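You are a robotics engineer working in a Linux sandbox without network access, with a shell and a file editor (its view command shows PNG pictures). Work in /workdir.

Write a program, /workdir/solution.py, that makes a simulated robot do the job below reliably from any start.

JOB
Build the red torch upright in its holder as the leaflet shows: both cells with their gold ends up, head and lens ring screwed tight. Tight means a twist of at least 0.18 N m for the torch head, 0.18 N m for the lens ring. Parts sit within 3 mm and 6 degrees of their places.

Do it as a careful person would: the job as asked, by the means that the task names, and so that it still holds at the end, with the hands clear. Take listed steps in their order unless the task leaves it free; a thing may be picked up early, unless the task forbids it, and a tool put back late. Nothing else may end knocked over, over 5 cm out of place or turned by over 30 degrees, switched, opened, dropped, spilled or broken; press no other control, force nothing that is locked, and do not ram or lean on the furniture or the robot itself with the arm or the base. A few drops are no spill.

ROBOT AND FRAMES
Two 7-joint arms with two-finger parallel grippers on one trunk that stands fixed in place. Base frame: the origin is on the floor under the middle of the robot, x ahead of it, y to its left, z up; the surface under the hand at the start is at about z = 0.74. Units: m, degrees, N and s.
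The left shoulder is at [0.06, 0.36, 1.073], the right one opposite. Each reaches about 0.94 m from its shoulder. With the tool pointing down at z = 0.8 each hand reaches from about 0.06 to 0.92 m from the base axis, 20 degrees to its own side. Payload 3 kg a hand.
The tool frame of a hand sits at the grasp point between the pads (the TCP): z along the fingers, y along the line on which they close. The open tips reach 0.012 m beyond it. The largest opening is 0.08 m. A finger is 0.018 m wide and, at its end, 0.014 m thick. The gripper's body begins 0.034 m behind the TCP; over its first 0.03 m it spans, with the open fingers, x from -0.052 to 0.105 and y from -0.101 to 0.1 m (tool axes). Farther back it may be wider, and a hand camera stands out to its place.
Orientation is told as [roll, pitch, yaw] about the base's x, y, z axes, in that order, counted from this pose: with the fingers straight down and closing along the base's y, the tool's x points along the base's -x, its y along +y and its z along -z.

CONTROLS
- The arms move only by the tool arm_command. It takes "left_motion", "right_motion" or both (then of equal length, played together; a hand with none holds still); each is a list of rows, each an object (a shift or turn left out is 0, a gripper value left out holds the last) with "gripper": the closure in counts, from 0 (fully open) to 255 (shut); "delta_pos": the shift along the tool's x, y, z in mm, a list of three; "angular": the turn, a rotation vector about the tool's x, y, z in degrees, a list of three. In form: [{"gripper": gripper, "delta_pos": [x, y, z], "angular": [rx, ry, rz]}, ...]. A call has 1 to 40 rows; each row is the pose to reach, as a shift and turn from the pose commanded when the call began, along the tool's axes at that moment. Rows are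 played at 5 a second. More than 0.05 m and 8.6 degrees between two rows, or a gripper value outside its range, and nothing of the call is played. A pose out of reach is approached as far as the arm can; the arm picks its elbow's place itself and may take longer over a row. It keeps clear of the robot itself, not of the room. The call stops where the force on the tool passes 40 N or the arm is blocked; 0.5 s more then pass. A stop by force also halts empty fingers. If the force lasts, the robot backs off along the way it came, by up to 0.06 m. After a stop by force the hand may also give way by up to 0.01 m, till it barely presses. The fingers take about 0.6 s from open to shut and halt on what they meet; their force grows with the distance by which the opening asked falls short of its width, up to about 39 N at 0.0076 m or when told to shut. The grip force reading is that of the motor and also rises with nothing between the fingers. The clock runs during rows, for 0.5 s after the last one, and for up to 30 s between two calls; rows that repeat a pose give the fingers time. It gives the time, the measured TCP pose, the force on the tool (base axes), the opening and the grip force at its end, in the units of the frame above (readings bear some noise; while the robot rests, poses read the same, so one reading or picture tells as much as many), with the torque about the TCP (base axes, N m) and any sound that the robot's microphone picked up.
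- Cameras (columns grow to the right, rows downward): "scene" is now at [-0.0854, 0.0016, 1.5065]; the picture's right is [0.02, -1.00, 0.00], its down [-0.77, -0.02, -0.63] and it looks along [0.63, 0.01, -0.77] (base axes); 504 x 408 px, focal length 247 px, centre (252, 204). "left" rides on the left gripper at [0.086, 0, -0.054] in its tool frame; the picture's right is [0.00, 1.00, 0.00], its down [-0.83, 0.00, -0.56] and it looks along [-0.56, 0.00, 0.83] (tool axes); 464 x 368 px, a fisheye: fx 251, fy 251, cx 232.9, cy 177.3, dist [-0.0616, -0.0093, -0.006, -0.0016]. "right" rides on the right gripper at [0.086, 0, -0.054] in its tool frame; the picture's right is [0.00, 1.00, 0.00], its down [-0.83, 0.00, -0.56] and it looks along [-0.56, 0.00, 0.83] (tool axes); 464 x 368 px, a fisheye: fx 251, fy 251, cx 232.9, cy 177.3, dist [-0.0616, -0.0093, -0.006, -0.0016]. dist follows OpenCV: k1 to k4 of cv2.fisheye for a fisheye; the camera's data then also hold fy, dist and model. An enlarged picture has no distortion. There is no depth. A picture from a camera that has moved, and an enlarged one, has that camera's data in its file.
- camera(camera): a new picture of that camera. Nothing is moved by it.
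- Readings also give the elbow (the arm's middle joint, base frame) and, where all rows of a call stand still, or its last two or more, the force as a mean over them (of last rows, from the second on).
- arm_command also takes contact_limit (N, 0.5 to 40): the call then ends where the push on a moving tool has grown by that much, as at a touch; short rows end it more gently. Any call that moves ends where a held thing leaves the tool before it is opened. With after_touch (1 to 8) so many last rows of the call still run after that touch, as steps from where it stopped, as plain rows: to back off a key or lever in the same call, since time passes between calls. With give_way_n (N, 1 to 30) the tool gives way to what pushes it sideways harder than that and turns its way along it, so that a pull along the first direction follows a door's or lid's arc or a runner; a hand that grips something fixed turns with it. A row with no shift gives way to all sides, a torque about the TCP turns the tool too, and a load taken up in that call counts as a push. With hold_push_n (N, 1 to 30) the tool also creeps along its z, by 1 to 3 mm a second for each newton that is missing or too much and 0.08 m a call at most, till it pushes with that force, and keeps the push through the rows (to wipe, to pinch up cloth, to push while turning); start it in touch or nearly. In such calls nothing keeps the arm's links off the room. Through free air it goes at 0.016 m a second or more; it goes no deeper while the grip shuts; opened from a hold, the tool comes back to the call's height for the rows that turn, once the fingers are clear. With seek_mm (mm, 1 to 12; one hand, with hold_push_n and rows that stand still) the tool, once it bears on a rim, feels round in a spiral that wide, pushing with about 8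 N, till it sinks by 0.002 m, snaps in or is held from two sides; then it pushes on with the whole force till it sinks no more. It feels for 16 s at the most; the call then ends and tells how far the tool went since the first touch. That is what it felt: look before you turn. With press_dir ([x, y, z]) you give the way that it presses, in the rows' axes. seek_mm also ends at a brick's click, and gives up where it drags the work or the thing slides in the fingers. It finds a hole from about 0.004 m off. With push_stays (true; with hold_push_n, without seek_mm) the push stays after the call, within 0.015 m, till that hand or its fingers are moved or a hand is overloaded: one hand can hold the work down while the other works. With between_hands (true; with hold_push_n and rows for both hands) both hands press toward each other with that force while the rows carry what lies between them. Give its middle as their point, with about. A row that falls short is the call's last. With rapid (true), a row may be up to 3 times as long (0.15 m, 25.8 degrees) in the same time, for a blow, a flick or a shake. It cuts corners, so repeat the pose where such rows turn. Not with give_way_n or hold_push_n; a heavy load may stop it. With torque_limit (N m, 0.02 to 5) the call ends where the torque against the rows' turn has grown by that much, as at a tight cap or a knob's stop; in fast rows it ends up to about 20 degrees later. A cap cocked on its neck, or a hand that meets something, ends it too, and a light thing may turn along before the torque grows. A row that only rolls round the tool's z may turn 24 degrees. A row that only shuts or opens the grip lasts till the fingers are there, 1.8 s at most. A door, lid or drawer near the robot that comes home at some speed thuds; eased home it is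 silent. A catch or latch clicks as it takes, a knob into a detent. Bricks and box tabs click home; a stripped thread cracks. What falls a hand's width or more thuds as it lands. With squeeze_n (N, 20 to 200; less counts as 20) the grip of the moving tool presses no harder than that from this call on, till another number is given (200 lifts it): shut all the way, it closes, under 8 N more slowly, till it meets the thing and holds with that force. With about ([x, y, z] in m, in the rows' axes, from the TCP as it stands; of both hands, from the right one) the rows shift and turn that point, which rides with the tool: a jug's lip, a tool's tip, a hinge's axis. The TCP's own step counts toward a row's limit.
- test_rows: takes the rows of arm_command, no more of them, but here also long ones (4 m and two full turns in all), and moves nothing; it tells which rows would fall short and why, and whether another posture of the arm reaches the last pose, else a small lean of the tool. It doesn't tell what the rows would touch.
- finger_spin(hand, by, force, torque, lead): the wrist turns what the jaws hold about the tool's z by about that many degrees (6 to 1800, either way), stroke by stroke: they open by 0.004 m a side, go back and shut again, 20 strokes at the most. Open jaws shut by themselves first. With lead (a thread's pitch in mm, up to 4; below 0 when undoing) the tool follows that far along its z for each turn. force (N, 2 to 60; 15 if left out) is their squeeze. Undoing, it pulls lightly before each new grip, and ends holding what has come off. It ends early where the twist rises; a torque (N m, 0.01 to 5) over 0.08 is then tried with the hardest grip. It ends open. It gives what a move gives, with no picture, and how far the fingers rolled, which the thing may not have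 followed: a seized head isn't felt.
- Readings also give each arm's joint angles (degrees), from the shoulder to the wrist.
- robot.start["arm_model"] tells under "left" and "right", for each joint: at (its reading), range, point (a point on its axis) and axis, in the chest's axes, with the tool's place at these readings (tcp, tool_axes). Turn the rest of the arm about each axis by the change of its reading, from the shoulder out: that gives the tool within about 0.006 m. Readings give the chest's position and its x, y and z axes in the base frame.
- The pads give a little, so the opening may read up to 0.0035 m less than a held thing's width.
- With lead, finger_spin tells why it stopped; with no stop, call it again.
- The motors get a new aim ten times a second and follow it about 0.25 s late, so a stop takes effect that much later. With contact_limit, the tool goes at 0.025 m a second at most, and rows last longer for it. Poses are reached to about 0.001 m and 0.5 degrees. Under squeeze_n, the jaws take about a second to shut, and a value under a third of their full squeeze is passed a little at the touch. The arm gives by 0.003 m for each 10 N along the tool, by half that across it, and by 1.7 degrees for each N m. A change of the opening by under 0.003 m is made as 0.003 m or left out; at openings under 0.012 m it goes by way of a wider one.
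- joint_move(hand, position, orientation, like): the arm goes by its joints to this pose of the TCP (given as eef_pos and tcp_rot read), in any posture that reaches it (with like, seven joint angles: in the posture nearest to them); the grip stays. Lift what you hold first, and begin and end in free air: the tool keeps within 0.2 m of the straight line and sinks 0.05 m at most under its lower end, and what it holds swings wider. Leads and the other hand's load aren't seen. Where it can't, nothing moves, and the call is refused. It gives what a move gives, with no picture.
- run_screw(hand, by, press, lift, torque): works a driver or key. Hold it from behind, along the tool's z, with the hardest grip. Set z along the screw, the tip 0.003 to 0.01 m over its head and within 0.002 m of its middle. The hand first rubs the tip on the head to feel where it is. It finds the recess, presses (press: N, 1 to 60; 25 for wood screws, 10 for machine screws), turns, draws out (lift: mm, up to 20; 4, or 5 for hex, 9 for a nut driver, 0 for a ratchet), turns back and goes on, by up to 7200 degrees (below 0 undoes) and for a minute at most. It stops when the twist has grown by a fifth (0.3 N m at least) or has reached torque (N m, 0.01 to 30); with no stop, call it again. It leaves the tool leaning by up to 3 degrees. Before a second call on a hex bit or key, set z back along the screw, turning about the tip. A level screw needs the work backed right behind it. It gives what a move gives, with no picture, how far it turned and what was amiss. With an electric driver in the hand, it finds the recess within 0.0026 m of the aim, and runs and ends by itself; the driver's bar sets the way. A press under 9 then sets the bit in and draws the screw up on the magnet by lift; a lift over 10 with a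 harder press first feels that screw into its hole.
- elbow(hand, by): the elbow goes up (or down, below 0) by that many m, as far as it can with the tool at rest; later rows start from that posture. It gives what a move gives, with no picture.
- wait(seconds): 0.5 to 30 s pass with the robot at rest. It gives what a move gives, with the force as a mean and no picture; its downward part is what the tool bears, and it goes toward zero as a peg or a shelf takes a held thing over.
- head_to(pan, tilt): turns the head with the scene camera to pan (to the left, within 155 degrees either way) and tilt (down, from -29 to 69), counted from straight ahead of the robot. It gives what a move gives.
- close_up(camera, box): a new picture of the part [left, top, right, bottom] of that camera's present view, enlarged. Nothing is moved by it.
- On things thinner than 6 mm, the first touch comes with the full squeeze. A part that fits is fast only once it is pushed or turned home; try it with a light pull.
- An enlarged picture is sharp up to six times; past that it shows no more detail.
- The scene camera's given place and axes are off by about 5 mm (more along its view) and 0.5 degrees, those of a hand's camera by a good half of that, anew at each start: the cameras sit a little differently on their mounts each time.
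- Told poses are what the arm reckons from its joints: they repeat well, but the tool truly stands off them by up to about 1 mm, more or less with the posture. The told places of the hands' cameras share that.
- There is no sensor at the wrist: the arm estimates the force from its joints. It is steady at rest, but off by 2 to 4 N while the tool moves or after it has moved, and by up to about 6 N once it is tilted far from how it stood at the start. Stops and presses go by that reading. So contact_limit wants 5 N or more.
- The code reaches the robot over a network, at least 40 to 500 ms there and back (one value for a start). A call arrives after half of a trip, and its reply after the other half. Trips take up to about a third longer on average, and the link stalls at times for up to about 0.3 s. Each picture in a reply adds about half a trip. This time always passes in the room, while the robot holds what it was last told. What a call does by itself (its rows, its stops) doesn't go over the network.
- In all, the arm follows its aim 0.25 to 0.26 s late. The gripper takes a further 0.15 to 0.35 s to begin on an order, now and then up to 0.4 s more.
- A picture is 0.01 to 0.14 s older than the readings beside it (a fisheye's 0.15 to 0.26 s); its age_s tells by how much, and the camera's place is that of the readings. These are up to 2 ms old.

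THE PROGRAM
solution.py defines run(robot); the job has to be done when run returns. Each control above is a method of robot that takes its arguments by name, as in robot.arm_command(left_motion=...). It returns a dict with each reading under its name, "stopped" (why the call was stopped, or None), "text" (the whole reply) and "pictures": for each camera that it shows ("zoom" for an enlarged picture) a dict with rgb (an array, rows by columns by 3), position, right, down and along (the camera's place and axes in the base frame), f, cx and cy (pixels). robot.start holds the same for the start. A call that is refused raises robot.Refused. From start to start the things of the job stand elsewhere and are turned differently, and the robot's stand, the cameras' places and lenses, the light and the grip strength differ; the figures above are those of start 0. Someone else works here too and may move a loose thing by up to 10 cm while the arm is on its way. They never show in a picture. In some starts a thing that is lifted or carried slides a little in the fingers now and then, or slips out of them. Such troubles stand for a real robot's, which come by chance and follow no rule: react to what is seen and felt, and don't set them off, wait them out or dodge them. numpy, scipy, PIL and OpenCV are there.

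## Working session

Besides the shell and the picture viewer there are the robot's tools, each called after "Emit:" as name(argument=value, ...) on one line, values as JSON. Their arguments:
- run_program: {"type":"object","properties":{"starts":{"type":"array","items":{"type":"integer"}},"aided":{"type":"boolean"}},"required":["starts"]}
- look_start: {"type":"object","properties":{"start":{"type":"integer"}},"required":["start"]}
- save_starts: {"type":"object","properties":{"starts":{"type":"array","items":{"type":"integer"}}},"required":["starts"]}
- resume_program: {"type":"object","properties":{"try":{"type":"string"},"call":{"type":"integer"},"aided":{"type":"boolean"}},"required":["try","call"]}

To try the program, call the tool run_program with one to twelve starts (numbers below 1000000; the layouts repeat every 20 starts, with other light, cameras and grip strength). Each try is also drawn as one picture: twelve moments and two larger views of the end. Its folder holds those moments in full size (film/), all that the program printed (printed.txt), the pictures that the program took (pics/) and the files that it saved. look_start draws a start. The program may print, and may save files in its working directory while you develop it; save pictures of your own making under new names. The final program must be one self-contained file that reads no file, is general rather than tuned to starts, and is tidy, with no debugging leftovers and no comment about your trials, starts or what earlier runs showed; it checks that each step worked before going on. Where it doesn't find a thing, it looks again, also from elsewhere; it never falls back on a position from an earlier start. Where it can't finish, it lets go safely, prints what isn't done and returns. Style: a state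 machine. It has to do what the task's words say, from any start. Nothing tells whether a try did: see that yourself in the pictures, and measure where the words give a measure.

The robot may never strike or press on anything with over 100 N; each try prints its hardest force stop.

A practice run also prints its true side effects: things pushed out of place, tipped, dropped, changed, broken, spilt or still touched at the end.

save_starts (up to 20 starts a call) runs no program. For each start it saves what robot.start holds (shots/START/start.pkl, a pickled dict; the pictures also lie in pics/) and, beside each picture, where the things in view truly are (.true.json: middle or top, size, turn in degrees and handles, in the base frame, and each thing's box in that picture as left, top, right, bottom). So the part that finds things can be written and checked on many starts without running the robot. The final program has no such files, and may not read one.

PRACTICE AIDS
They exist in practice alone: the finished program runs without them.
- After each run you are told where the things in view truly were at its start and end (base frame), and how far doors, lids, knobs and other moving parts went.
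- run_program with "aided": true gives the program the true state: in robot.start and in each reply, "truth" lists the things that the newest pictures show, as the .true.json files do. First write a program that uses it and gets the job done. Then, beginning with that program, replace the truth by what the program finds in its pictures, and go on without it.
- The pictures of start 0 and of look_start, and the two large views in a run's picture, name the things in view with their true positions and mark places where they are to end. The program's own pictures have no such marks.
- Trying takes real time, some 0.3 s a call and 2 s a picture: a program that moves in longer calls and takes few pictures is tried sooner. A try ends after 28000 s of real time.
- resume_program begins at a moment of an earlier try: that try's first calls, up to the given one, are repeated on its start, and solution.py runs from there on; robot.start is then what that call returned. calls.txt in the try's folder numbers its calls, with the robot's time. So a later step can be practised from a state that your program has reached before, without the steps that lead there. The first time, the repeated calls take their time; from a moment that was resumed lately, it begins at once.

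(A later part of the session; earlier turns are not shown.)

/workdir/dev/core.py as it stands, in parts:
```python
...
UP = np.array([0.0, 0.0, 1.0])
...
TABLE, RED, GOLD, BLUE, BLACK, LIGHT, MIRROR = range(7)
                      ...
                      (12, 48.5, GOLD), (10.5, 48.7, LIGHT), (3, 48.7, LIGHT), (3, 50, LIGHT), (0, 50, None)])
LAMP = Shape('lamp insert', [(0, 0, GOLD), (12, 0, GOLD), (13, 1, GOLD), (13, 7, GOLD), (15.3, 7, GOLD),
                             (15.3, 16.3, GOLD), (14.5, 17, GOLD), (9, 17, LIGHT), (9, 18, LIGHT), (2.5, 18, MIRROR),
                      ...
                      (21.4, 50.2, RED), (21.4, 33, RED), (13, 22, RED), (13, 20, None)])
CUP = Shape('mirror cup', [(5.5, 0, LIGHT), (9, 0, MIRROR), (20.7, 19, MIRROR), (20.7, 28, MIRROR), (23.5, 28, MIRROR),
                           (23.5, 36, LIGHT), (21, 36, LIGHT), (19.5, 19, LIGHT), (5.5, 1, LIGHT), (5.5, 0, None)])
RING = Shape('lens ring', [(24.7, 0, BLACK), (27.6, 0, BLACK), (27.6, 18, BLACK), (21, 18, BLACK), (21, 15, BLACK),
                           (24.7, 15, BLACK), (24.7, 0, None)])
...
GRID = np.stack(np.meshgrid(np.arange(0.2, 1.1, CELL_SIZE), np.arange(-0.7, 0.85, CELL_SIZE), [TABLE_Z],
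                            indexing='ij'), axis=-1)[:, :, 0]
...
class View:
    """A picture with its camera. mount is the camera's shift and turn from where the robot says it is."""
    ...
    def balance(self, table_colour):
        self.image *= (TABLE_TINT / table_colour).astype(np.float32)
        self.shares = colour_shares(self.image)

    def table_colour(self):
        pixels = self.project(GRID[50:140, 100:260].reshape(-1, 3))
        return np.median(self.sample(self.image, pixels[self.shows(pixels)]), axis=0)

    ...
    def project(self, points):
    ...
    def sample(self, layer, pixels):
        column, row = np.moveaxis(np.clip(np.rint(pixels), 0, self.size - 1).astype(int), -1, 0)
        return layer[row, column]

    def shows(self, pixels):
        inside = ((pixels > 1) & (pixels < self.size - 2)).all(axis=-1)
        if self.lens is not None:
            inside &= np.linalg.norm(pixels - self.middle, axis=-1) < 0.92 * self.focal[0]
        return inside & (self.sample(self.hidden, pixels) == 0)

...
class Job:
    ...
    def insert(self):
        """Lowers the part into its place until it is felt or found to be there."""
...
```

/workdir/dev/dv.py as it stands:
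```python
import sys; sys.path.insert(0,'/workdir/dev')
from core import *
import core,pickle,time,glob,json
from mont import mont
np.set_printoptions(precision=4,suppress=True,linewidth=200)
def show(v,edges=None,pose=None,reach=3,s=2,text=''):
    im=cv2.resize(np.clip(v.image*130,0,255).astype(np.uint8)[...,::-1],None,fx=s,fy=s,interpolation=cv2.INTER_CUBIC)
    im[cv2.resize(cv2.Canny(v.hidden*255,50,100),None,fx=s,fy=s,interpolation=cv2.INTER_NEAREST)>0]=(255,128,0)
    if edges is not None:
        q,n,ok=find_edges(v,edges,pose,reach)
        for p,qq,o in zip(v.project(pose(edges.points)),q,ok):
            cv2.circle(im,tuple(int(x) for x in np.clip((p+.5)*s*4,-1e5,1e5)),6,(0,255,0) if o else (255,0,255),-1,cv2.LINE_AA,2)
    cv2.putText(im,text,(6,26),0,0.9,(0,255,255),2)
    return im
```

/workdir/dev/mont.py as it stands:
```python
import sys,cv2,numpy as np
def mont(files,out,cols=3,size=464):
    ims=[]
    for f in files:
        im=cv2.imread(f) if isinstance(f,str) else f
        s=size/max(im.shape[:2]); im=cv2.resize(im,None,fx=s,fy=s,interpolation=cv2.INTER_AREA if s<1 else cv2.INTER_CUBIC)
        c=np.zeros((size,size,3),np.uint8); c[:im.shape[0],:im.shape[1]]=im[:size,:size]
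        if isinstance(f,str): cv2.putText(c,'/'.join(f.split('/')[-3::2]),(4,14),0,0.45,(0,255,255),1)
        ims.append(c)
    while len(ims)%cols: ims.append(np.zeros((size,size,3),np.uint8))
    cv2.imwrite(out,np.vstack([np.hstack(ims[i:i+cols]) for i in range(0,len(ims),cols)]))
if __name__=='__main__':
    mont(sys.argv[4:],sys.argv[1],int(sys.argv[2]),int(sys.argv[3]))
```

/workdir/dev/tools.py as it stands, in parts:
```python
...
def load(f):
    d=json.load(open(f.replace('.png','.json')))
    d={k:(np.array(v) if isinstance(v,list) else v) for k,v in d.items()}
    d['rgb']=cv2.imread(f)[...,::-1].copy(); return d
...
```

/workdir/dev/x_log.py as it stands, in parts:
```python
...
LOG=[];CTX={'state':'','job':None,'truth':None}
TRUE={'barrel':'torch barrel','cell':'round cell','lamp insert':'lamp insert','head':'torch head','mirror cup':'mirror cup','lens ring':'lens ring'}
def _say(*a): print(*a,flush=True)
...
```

View /workdir/view/a.png

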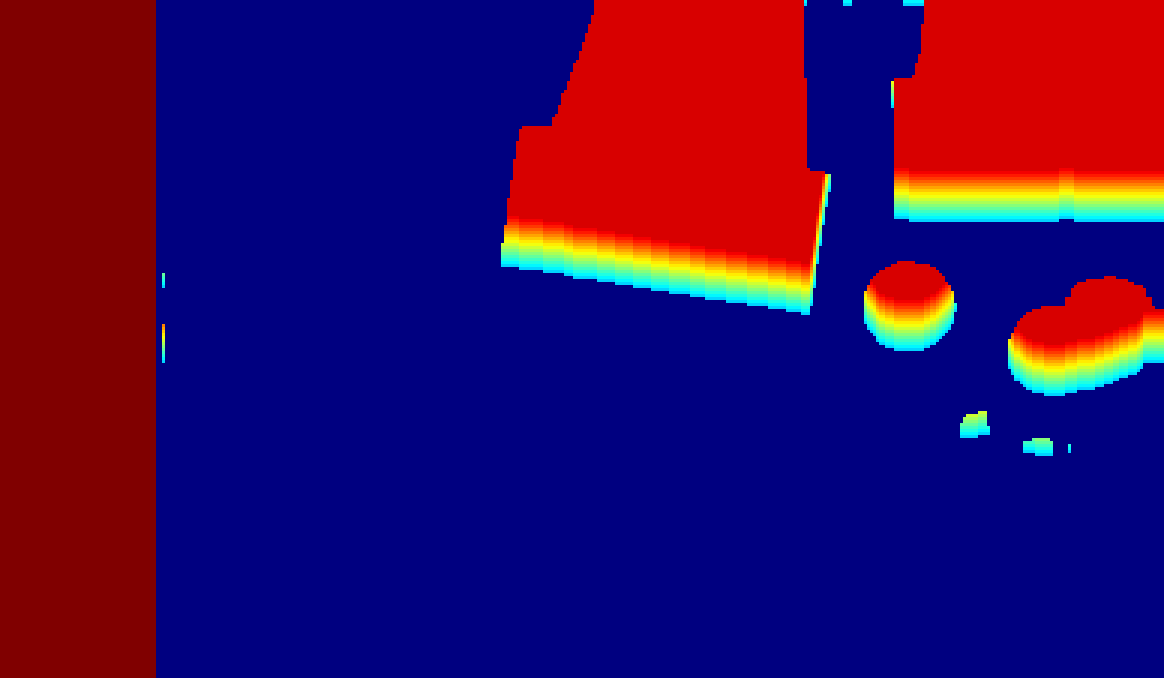

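View /workdir/view/a.png

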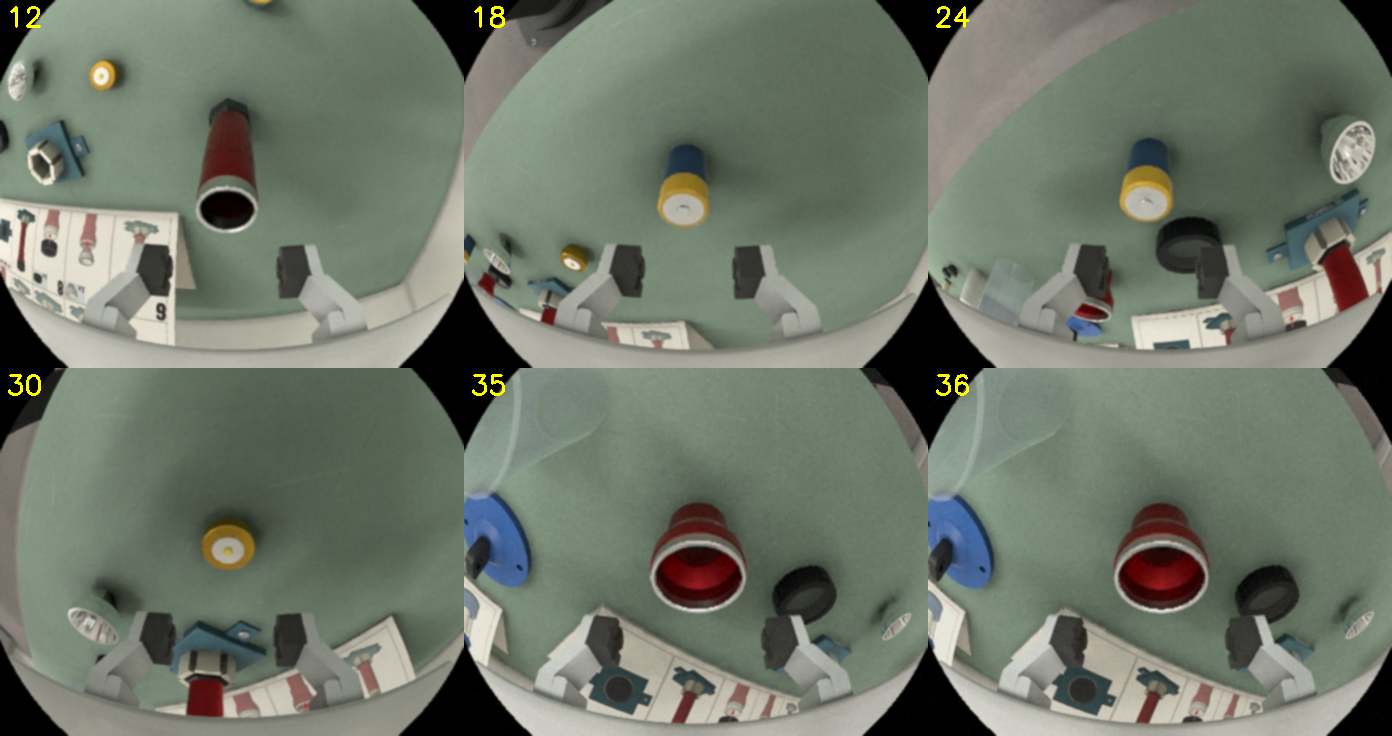

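```bash
cd /workdir && cat > /tmp/d1.py <<'E'
import sys; sys.path.insert(0,'/workdir/dev')
from dv import *
for s in range(20):
    T={}
    for f in glob.glob(f'shots/{s}/**/*.true.json',recursive=True):
        d=json.load(open(f)); d=d if isinstance(d,list) else d.get('things',d)
        for t in d: T[(t['name'],tuple(np.round(t['middle'],2)))]=t
    parts=[t for t in T.values() if t['name'] in('torch barrel','round cell','lamp insert','mirror cup','torch head','lens ring')]
    o=[t for t in T.values() if t not in parts]
    print(s,' '.join(f"{t['name'].split()[-1]}({t['middle'][0]:.2f},{t['middle'][1]:.2f})d{min(np.linalg.norm(np.subtract(t['middle'],p['middle'])[:2]) for p in parts)*1e3:.0f}" for t in o))
print({t['name']:t['size'] for t in o})
L=pickle.load(open('runs/014_start0/log.pkl','rb'))
M={'left':L[-20]['mount'],'right':L[-1]['mount']}
ims=[];ims2=[]
for l in L[:4]:
    v=View(l['pic'],M[l['hand']]); v.balance(l['colour']); self=v
    table = (self.shares[..., TABLE] > 0.5).astype(np.float32)
    cast = np.log(cv2.GaussianBlur(self.image, (0, 0), 1.5) + 0.08) @ np.float32([-0.4, -0.6, 1])
    usual = cv2.GaussianBlur(cast * table, (0, 0), 30) / (cv2.GaussianBlur(table, (0, 0), 30) + 1e-6)
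    ims.append(show(v,s=1)); ims2.append(cv2.applyColorMap(np.clip((cast-usual)*2500+60,0,255).astype(np.uint8),cv2.COLORMAP_JET))
cv2.imwrite('view/a.png',np.vstack([np.hstack(ims[1:]),np.hstack(ims2[1:])]))
E
python3 /tmp/d1.py
```

```text
Traceback (most recent call last):
  File "/tmp/d1.py", line 7, in <module>
    for t in d: T[(t['name'],tuple(np.round(t['middle'],2)))]=t
                                            ~^^^^^^^^^^
KeyError: 'middle'
```

View /workdir/view/a.png

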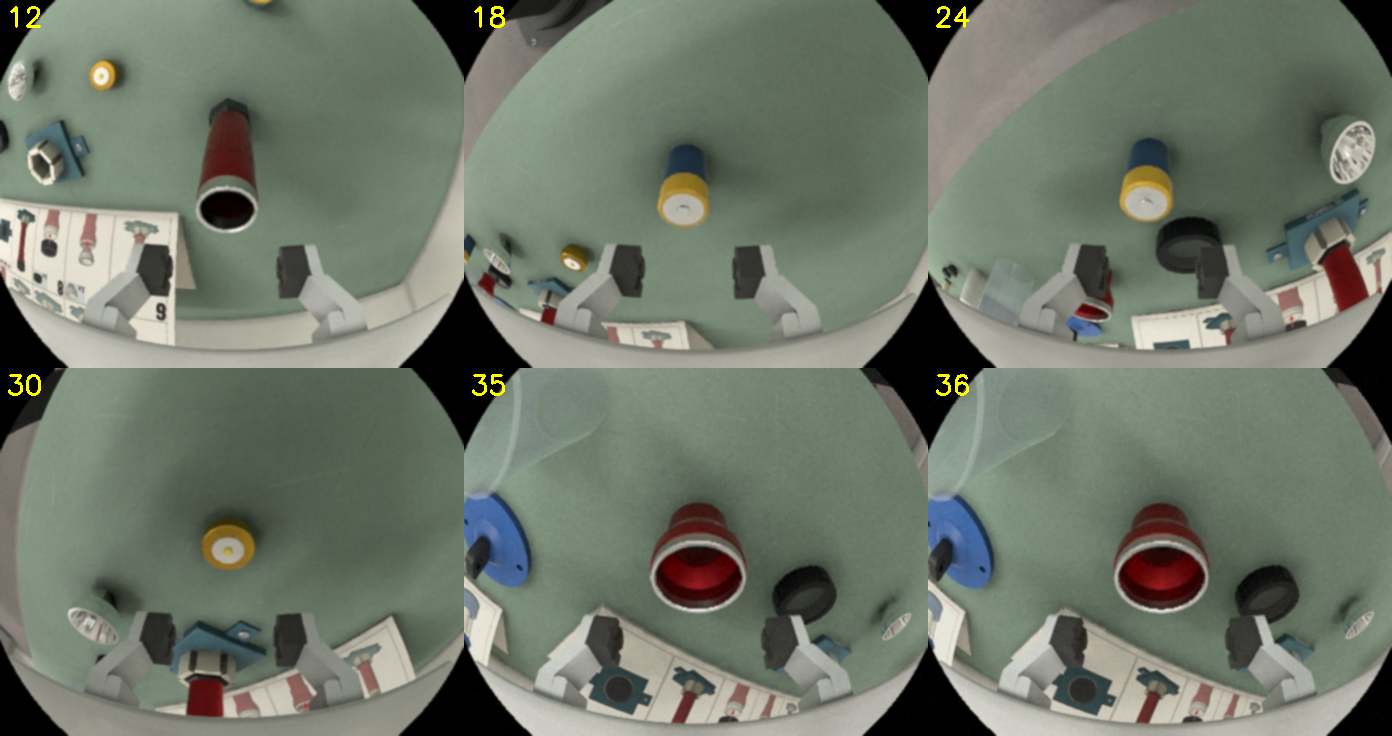

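```bash
cd /workdir && f=$(ls shots/0/pics/*scene*.true.json | head -1); head -c 500 $f; echo; sed -i "s/for t in d: T\[/for t in d:\n            t['middle']=t.get('middle') or t.get('center') or t.get('centre') or t.get('middle_m')\n            if t['middle']: T[/" /tmp/d1.py; python3 /tmp/d1.py
```

```text
{"time_s": 0.0, "things": [{"name": "torch barrel", "centre": [0.634, 0.269, 0.808], "size": [0.04, 0.035, 0.136], "yaw": -122.0, "tilt": 0, "foot_top_z": [0.74, 0.876], "box": [183, 157, 198, 187]}, {"name": "round cell", "centre": [0.476, -0.089, 0.765], "size": [0.026, 0.026, 0.05], "yaw": -83.0, "tilt": 0, "foot_top_z": [0.74, 0.79], "box": [276, 205, 284, 218]}, {"name": "round cell", "centre": [0.517, 0.31, 0.765], "size": [0.026, 0.026, 0.05], "yaw": 32.0, "tilt": 0, "foot_top_z": [0.74, 
0 globe(0.54,-0.33)d122 leaflet(0.81,-0.04)d251 diffuser(0.53,-0.43)d227 hood(0.69,-0.36)d196
1 globe(0.54,-0.38)d180 diffuser(0.53,-0.48)d271 leaflet(0.90,0.04)d213 hood(0.69,-0.41)d302 nut(0.50,-0.57)d351 base(0.63,-0.60)d420 nut(0.50,-0.63)d411
2 globe(0.44,-0.33)d224 hood(0.59,-0.36)d221 diffuser(0.43,-0.43)d320 leaflet(0.80,0.06)d253
3 globe(0.54,-0.38)d138 diffuser(0.53,-0.48)d235 hood(0.69,-0.41)d172 nut(0.50,-0.57)d321 leaflet(0.93,-0.03)d220 nut(0.50,-0.63)d380 base(0.63,-0.60)d371
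4 globe(0.49,-0.42)d204 diffuser(0.48,-0.53)d308 hood(0.64,-0.46)d193 nut(0.45,-0.62)d402 leaflet(0.87,-0.08)d192
5 globe(0.49,-0.38)d169 hood(0.64,-0.41)d156 diffuser(0.48,-0.48)d274 leaflet(0.83,0.02)d198 nut(0.45,-0.57)d367 base(0.58,-0.60)d351
6 globe(0.64,-0.33)d110 diffuser(0.63,-0.43)d215
7 globe(0.59,-0.42)d194 diffuser(0.58,-0.53)d291 hood(0.74,-0.46)d272
8 globe(0.59,-0.42)d140 diffuser(0.58,-0.53)d233 hood(0.74,-0.46)d150 nut(0.55,-0.62)d328
9 globe(0.49,-0.42)d127 diffuser(0.48,-0.53)d226 hood(0.64,-0.46)d162 leaflet(0.84,-0.02)d169 nut(0.45,-0.62)d320 base(0.58,-0.65)d332 nut(0.45,-0.68)d377
10 globe(0.54,-0.42)d150 hood(0.69,-0.46)d253 diffuser(0.53,-0.53)d253 nut(0.50,-0.62)d343 base(0.63,-0.65)d390
11 globe(0.59,-0.42)d106 diffuser(0.58,-0.53)d209 nut(0.55,-0.62)d303 hood(0.74,-0.46)d138 leaflet(0.97,-0.03)d209 nut(0.55,-0.68)d361
12 globe(0.54,-0.33)d139 diffuser(0.53,-0.43)d243 hood(0.69,-0.36)d238 nut(0.50,-0.52)d334 base(0.63,-0.55)d377 nut(0.50,-0.58)d394
13 globe(0.64,-0.38)d188 diffuser(0.63,-0.48)d292
14 globe(0.59,-0.33)d246 diffuser(0.58,-0.43)d339 hood(0.74,-0.36)d224
15 globe(0.49,-0.42)d201 diffuser(0.48,-0.53)d300 hood(0.64,-0.46)d230 nut(0.45,-0.62)d386 base(0.58,-0.65)d414 leaflet(0.88,-0.08)d280 nut(0.45,-0.68)d446
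16 globe(0.59,-0.33)d212 diffuser(0.58,-0.43)d315 nut(0.55,-0.52)d410 hood(0.74,-0.36)d243 nut(0.55,-0.58)d467 base(0.68,-0.55)d422
17 globe(0.64,-0.42)d101 diffuser(0.63,-0.53)d203 hood(0.79,-0.46)d218 nut(0.60,-0.62)d293
18 globe(0.59,-0.42)d115 diffuser(0.58,-0.53)d219 hood(0.74,-0.46)d201
19 globe(0.49,-0.38)d306 hood(0.64,-0.41)d372 diffuser(0.48,-0.48)d411 leaflet(0.88,-0.05)d205
{'lantern globe': [0.058, 0.058, 0.085], 'lantern hood': [0.108, 0.108, 0.047], 'diffuser': [0.036, 0.036, 0.07], 'leaflet': [0.42, 0.193, 0.265]}
```

View /workdir/view/a.png

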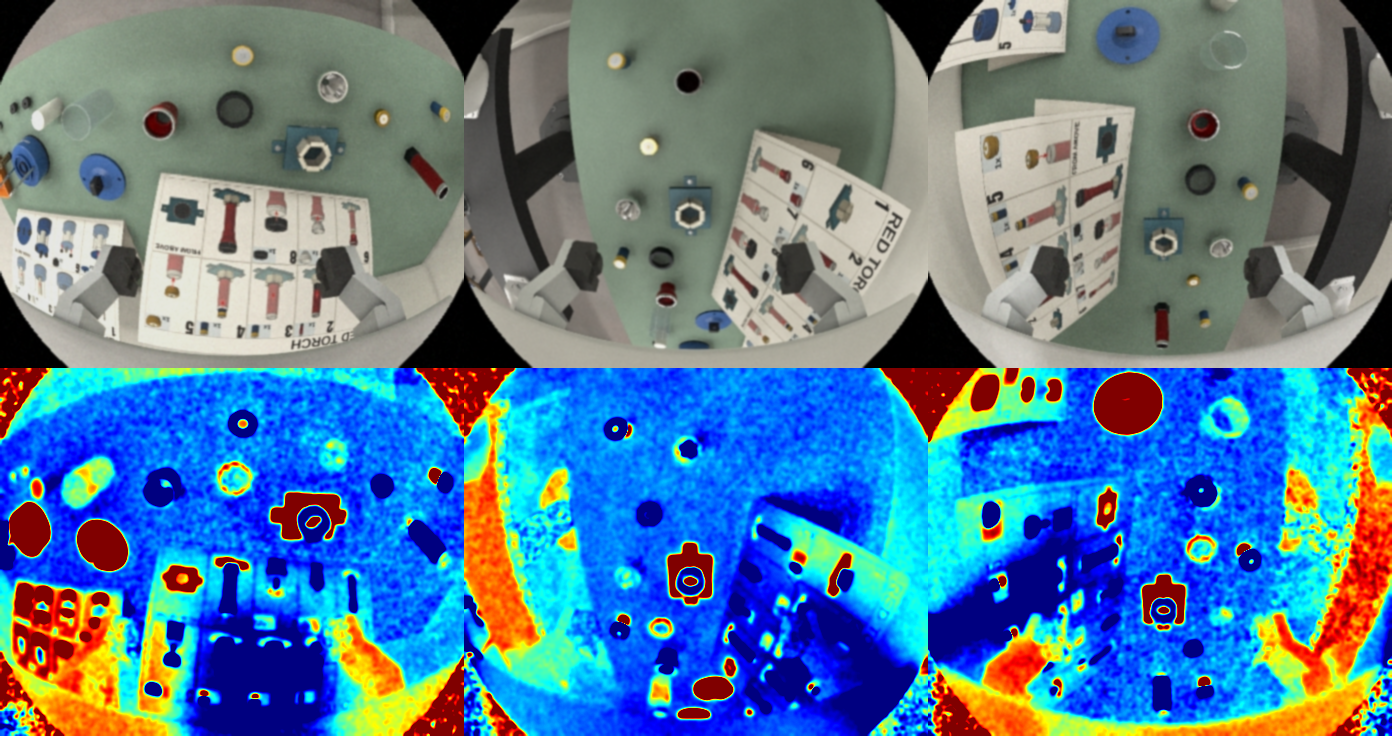

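```bash
cd /workdir && cat dev/x_survey.py | tail -22; cat > /tmp/d1.py <<'E'
import sys; sys.path.insert(0,'/workdir/dev')
from dv import *
ims=[]
for f in ['runs/014_start0/log.pkl']+sorted(glob.glob('runs/01[12]_*/log.pkl')):
    L=pickle.load(open(f,'rb'))
    if isinstance(L,dict): print(L.keys()); 
    vs=[]
    for l in L:
        if l['pic'].get('model')!='fisheye' or len(vs)>=4: continue
        v=View(l['pic']); v.balance(v.table_colour()); vs.append(v)
    tot,cnt=np.zeros((2,*GRID.shape[:2]))
    for v in vs:
        table = cv2.erode((v.shares[..., TABLE] > 0.5).astype(np.float32),np.ones((3,3)))
        cast = np.log(v.image + 0.08) @ np.float32([-0.4, -0.6, 1])
        usual = cv2.GaussianBlur(cast * table, (0, 0), 20) / (cv2.GaussianBlur(table, (0, 0), 20) + 1e-6)
        ex=np.clip(cast-usual,-.05,.05)
        for z in (0.01,0.03,0.05,0.07):
            p=v.project(GRID+z*UP); w=v.shows(p)*v.sample(table,p)
            tot+=w*v.sample(ex,p); cnt+=w
    sc=cv2.GaussianBlur(tot,(0,0),3)/(cv2.GaussianBlur(cnt,(0,0),3)+2)
    ims.append(cv2.resize(cv2.applyColorMap(np.clip(sc*6000+60,0,255).astype(np.uint8),cv2.COLORMAP_JET)[::-1,::-1],None,fx=1.5,fy=1.5))
    sub=sc[45:150,50:310]; i=np.unravel_index(sub.argmax(),sub.shape); print(f,len(vs),sub.max(),GRID[45:150,50:310][i])
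cv2.imwrite('view/a.png',np.vstack([np.hstack(ims[i:i+2]) for i in (0,2,4)]))
E
python3 /tmp/d1.py
```

```text
    goals=[Stance(np.array([0.64,0.2*a.side,1.10]),-90*a.side,12) for a in arms]
    paths=[a.stance.toward(g) for a,g in zip(arms,goals)]
    n=max(map(len,paths))
    r=robot.arm_command(**{a.hand+'_motion':a.rows(p+[p[-1]]*(n-len(p))) for a,p in zip(arms,paths)})
    for a in arms: a.reply=r
    views+=[a.look() for a in arms]
    spots=GRID[30:180,75:300].reshape(-1,3)
    f,H=search(views,HOLDER,spots,[(HOLDER.height/2,UP)])[0]; print(f,H.at)
    L,R=arms
    R.move(Stance(np.array([0.45,-0.38,1.10]),0,0))
    for a in arms:
        Z=[]
        b=bearing(H.at-a.shoulder)
        for z,yaw in ((1.04,-80*a.side),(0.94,-80*a.side),(0.94,0),(0.94,70*a.side)):
            g=Stance(np.r_[H.at[:2],z],b+yaw)
            while a.spare_reach(g)<0.01: g=g.shifted(0.01*unit((a.shoulder-g.at)*[1,1,0]))
            a.move(g); Z.append(a.zoom(H.along(0.02),0.065))
        c=calibrate(Z,H)
        print(a.hand,a.reply['time'],c and (np.round(c[0][:3]*1e3,2),np.degrees(c[0][3:]).round(2),c[1].at.round(4),round(bearing(c[1].axes[:,0]),2),round(c[2],2)))
        a.move(a.stance.at_height(1.08)); 
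        if a is L: a.move(Stance(np.array([0.45,0.36,1.10]),0,0))
    pickle.dump(LOG,open('log.pkl','wb'))
runs/014_start0/log.pkl 4 0.01882748198004117 [ 0.532 -0.34   0.74 ]
runs/011_start17/log.pkl 4 0.023870850313952367 [ 0.64  -0.432  0.74 ]
runs/012_start11/log.pkl 4 0.01716819055486663 [ 0.588 -0.424  0.74 ]
runs/012_start14/log.pkl 4 0.01792618966316924 [ 0.588 -0.344  0.74 ]
runs/012_start2/log.pkl 4 0.020309980737535687 [ 0.436 -0.324  0.74 ]
runs/012_start7/log.pkl 4 0.019619677570895725 [ 0.592 -0.424  0.74 ]
```

View /workdir/view/a.png

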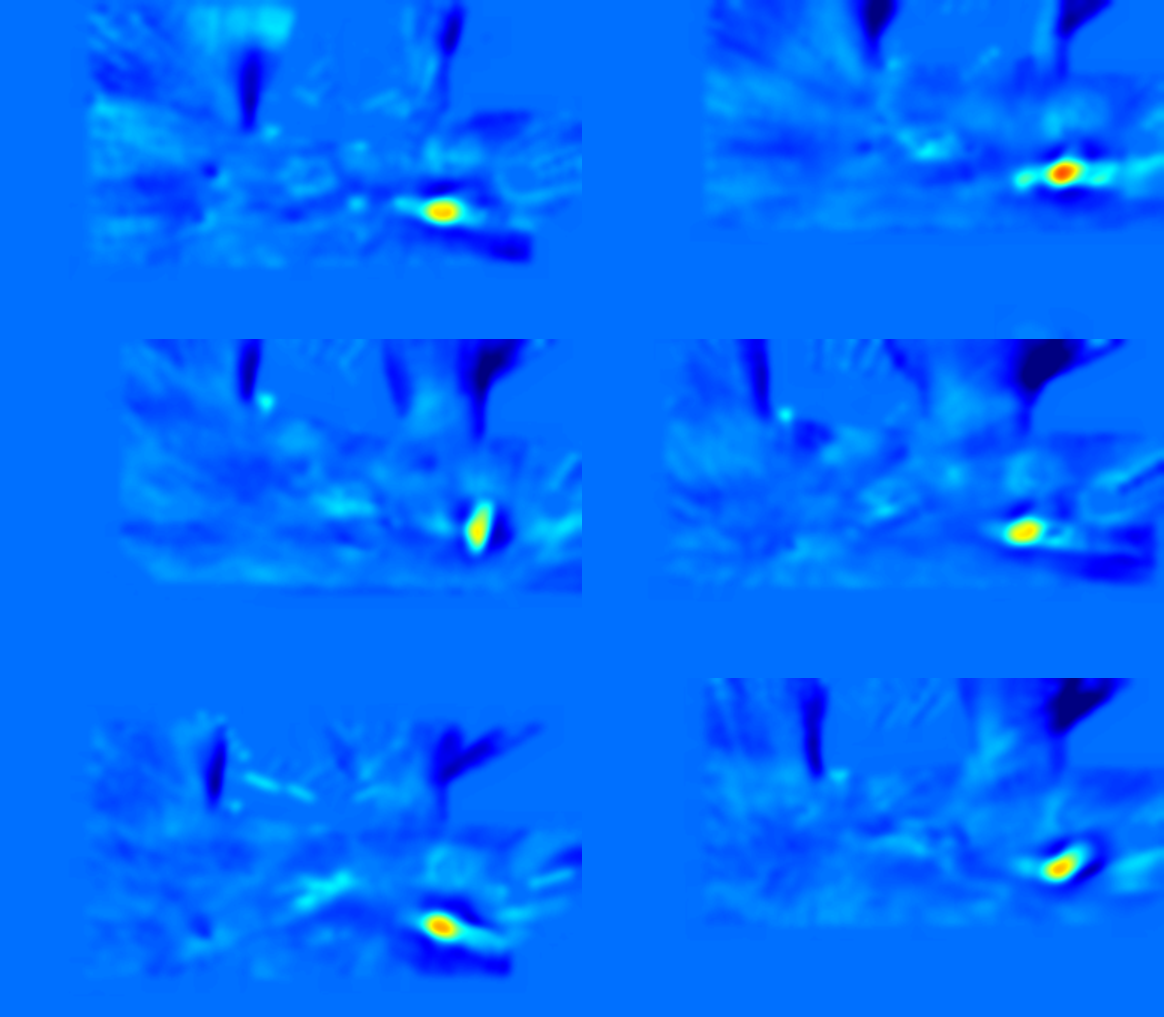

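```bash
cd /workdir && python3 - <<'E'
import pickle
L=pickle.load(open('runs/014_start0/log.pkl','rb'))
print([t for t in L[-1]['truth'] if 'head' in t['name']] if isinstance(L[-1]['truth'],list) else L[-1]['truth'])
E
cat > solution.py <<'E'
def run(robot):
    r=robot.arm_command(right_motion=[{'gripper':255}],squeeze_n=200)
    out=[]
    def rd(r): 
        h=[t for t in r.get('truth',[]) if 'head' in t['name']]
        x=[l for l in r['text'].split('\n') if 'heard' in l or 'stopped' in l]
        print(r['right_tcp_rot'][2],r['right_ft_torque'][2],h and h[0]['yaw'],r['right_grasp_force'],*x,end=' | ')
    rd(r)
    for a in [2]*6+[4]*8+[8]*8:
        r=robot.arm_command(right_motion=[{'angular':[0,0,a]}]*2); robot.close_up(camera='right',box=[130,100,330,300]) if a<8 else 0; rd(r)
E
```

```text
[{'name': 'torch head', 'centre': [0.63, 0.03, 0.901], 'size': [0.05, 0.05, 0.051], 'yaw': -119.0, 'tilt': 0, 'foot_top_z': [0.876, 0.927]}]
```

Emit:
resume_program(try="014_start0", call=89, aided=true)

```text
start 0: the program ran to its end; ended at 298 s after 37 calls; force stops 0; side effects: ht head is still touched; picture: runs/015_start0/film.png
truly, at the start (base frame, m): torch barrel middle [0.634, 0.269, 0.808], turned -122.0 degrees; round cell middle [0.476, -0.089, 0.765], turned -83.0 degrees; round cell middle [0.517, 0.31, 0.765], turned 32.0 degrees; lamp insert middle [0.56, 0.157, 0.75], turned 143.0 degrees; mirror cup middle [0.513, 0.041, 0.758], turned -2.0 degrees; torch head middle [0.569, -0.206, 0.765], turned -101.0 degrees; lens ring middle [0.563, -0.098, 0.749], turned -133.0 degrees; lantern globe middle [0.54, -0.325, 0.782], turned -90.0 degrees; leaflet middle [0.806, -0.037, 0.873], turned -99.0 degrees; diffuser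 middle [0.53, -0.43, 0.775], turned -90.0 degrees; lantern hood middle [0.69, -0.36, 0.763], turned -90.0 degrees
truly, at the end (base frame, m): torch barrel middle [0.629, 0.034, 0.819], turned -150.0 degrees; round cell middle [0.627, 0.036, 0.854], turned -85.0 degrees; round cell middle [0.629, 0.032, 0.804], turned 30.0 degrees; lamp insert middle [0.627, 0.038, 0.889], turned 149.0 degrees; mirror cup middle [0.513, 0.041, 0.758], turned -2.0 degrees; torch head middle [0.626, 0.039, 0.902], turned -137.0 degrees; lens ring middle [0.563, -0.098, 0.749], turned -133.0 degrees; leaflet middle [0.806, -0.037, 0.873], turned -99.0 degrees; lantern globe middle [0.54, -0.325, 0.782], turned -90.0 degrees; lantern hood middle [0.69, -0.36, 0.763], turned -90.0 degrees
47.0 -0.1 -119.0 38.6 | 45.1 -0.05 -121.0 39.3 | 44.2 0.41 -122.0 39.0 | 42.5 0.85 -124.0 39.0 | 40.4 0.88 -126.0 39.3 | 38.7 0.84 -127.0 38.9 | 36.7 0.9 -129.0 38.8 | 32.7 1.01 -132.0 39.0 | 28.3 0.82 -133.0 39.1 | 24.3 0.72 -133.0 38.9 | 20.0 0.58 -133.0 39.0 | 15.5 0.33 -133.0 39.0 | 12.6 0.72 -133.0 38.6 | 8.9 1.05 -136.0 39.1 | 4.8 0.74 -138.0 39.4 | -3.9 0.61 -138.0 38.9 | -12.2 0.29 -138.0 38.2 | -19.3 0.79 -139.0 38.7 | -28.3 0.51 -139.0 39.5 | -36.3 0.51 -138.0 38.4 | -43.2 0.84 -139.0 39.1 | -52.0 0.54 -138.0 37.4 | -60.9 0.19 -137.0 32.9 |
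```

```bash
cd /workdir && cat > solution.py <<'E'
def run(robot):
    r=robot.arm_command(right_motion=[{'gripper':255}],squeeze_n=200)
    def rd(r): 
        h=[t for t in r.get('truth',[]) if 'head' in t['name'] or 'barrel' in t['name']]
        x=[l for l in r['text'].split('\n') if 'heard' in l or 'stopped' in l]
        print(r['right_tcp_rot'][2],r['right_ft_torque'][2],[t['yaw'] for t in h],*x,end=' | ')
    rd(r)
    for a in [-1.5]*8+[-4]*8+[-8]*2:
        r=robot.arm_command(right_motion=[{'angular':[0,0,a]}]*2); rd(r)
E
```

```text
(no output)
```

Emit:
resume_program(try="014_start0", call=89, aided=true)

```text
start 0: the program ran to its end; ended at 289 s after 19 calls; force stops 0; side effects: ht head is still touched; picture: runs/016_start0/film.png
truly, at the start (base frame, m): torch barrel middle [0.634, 0.269, 0.808], turned -122.0 degrees; round cell middle [0.476, -0.089, 0.765], turned -83.0 degrees; round cell middle [0.517, 0.31, 0.765], turned 32.0 degrees; lamp insert middle [0.56, 0.157, 0.75], turned 143.0 degrees; mirror cup middle [0.513, 0.041, 0.758], turned -2.0 degrees; torch head middle [0.569, -0.206, 0.765], turned -101.0 degrees; lens ring middle [0.563, -0.098, 0.749], turned -133.0 degrees; lantern globe middle [0.54, -0.325, 0.782], turned -90.0 degrees; leaflet middle [0.806, -0.037, 0.873], turned -99.0 degrees; diffuser middle [0.53, -0.43, 0.775], turned -90.0 degrees; lantern hood middle [0.69, -0.36, 0.763], turned -90.0 degrees
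truly, at the end (base frame, m): torch barrel middle [0.63, 0.03, 0.818], turned -148.0 degrees; mirror cup middle [0.513, 0.041, 0.758], turned -2.0 degrees; torch head middle [0.63, 0.029, 0.902], turned -60.0 degrees; lens ring middle [0.563, -0.098, 0.749], turned -133.0 degrees; leaflet middle [0.806, -0.037, 0.873], turned -99.0 degrees; lantern globe middle [0.54, -0.325, 0.782], turned -90.0 degrees; lantern hood middle [0.69, -0.36, 0.763], turned -90.0 degrees
47.0 -0.1 [-150.0, -119.0] | 48.8 -0.06 [-148.0, -117.0] | 49.5 -0.25 [-148.0, -117.0] | 50.5 -0.27 [-147.0, -116.0] | 52.4 -0.21 [-147.0, -115.0] | 53.8 -0.34 [-147.0, -113.0] | 55.5 -0.28 [-147.0, -111.0] | 57.0 -0.33 [-147.0, -110.0] | 58.5 -0.26 [-147.0, -109.0] | 62.7 -0.1 [-148.0, -104.0] | 67.0 -0.08 [-148.0, -100.0] | 71.0 0.0 [-148.0, -96.0] | 74.8 0.07 [-148.0, -92.0] | 79.3 0.11 [-148.0, -88.0] | 83.1 0.12 [-148.0, -84.0] | 87.0 0.04 [-148.0, -80.0] | 91.1 0.11 [-148.0, -76.0] | 98.9 0.04 [-148.0, -68.0] | 107.1 0.03 [-148.0, -60.0] |
```

```bash
cd /workdir/runs/014_start0/pics && python3 /workdir/dev/mont.py /workdir/view/a.png 5 300 045_zoom.png 063_zoom.png 079_zoom.png $(ls *_zoom.png | tail -12 | tr '\n' ' ') && ls *_zoom.png | tail -12 | tr '\n' ' '; cat /workdir/dev/mont.py; cd /workdir; python3 - <<'E'
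import pickle,cv2,numpy as np
L=pickle.load(open('runs/014_start0/log.pkl','rb'))
r=[np.hstack([cv2.resize(l['pic']['rgb'][...,::-1],(320,320),interpolation=cv2.INTER_AREA) for l in L if l['state']==s]) for s in('GRASP','INSERT','CHECK')]
cv2.imwrite('view/a.png',np.vstack(r))
E
```

```text
068_zoom.png 072_zoom.png 075_zoom.png 079_zoom.png 083_zoom.png 086_zoom.png 089_zoom.png 093_zoom.png 100_zoom.png 104_zoom.png 106_zoom.png 114_zoom.png import sys,cv2,numpy as np
def mont(files,out,cols=3,size=464):
    ims=[]
    for f in files:
        im=cv2.imread(f) if isinstance(f,str) else f
        s=size/max(im.shape[:2]); im=cv2.resize(im,None,fx=s,fy=s,interpolation=cv2.INTER_AREA if s<1 else cv2.INTER_CUBIC)
        c=np.zeros((size,size,3),np.uint8); c[:im.shape[0],:im.shape[1]]=im[:size,:size]
        if isinstance(f,str): cv2.putText(c,'/'.join(f.split('/')[-3::2]),(4,14),0,0.45,(0,255,255),1)
        ims.append(c)
    while len(ims)%cols: ims.append(np.zeros((size,size,3),np.uint8))
    cv2.imwrite(out,np.vstack([np.hstack(ims[i:i+cols]) for i in range(0,len(ims),cols)]))
if __name__=='__main__':
    mont(sys.argv[4:],sys.argv[1],int(sys.argv[2]),int(sys.argv[3]))
```

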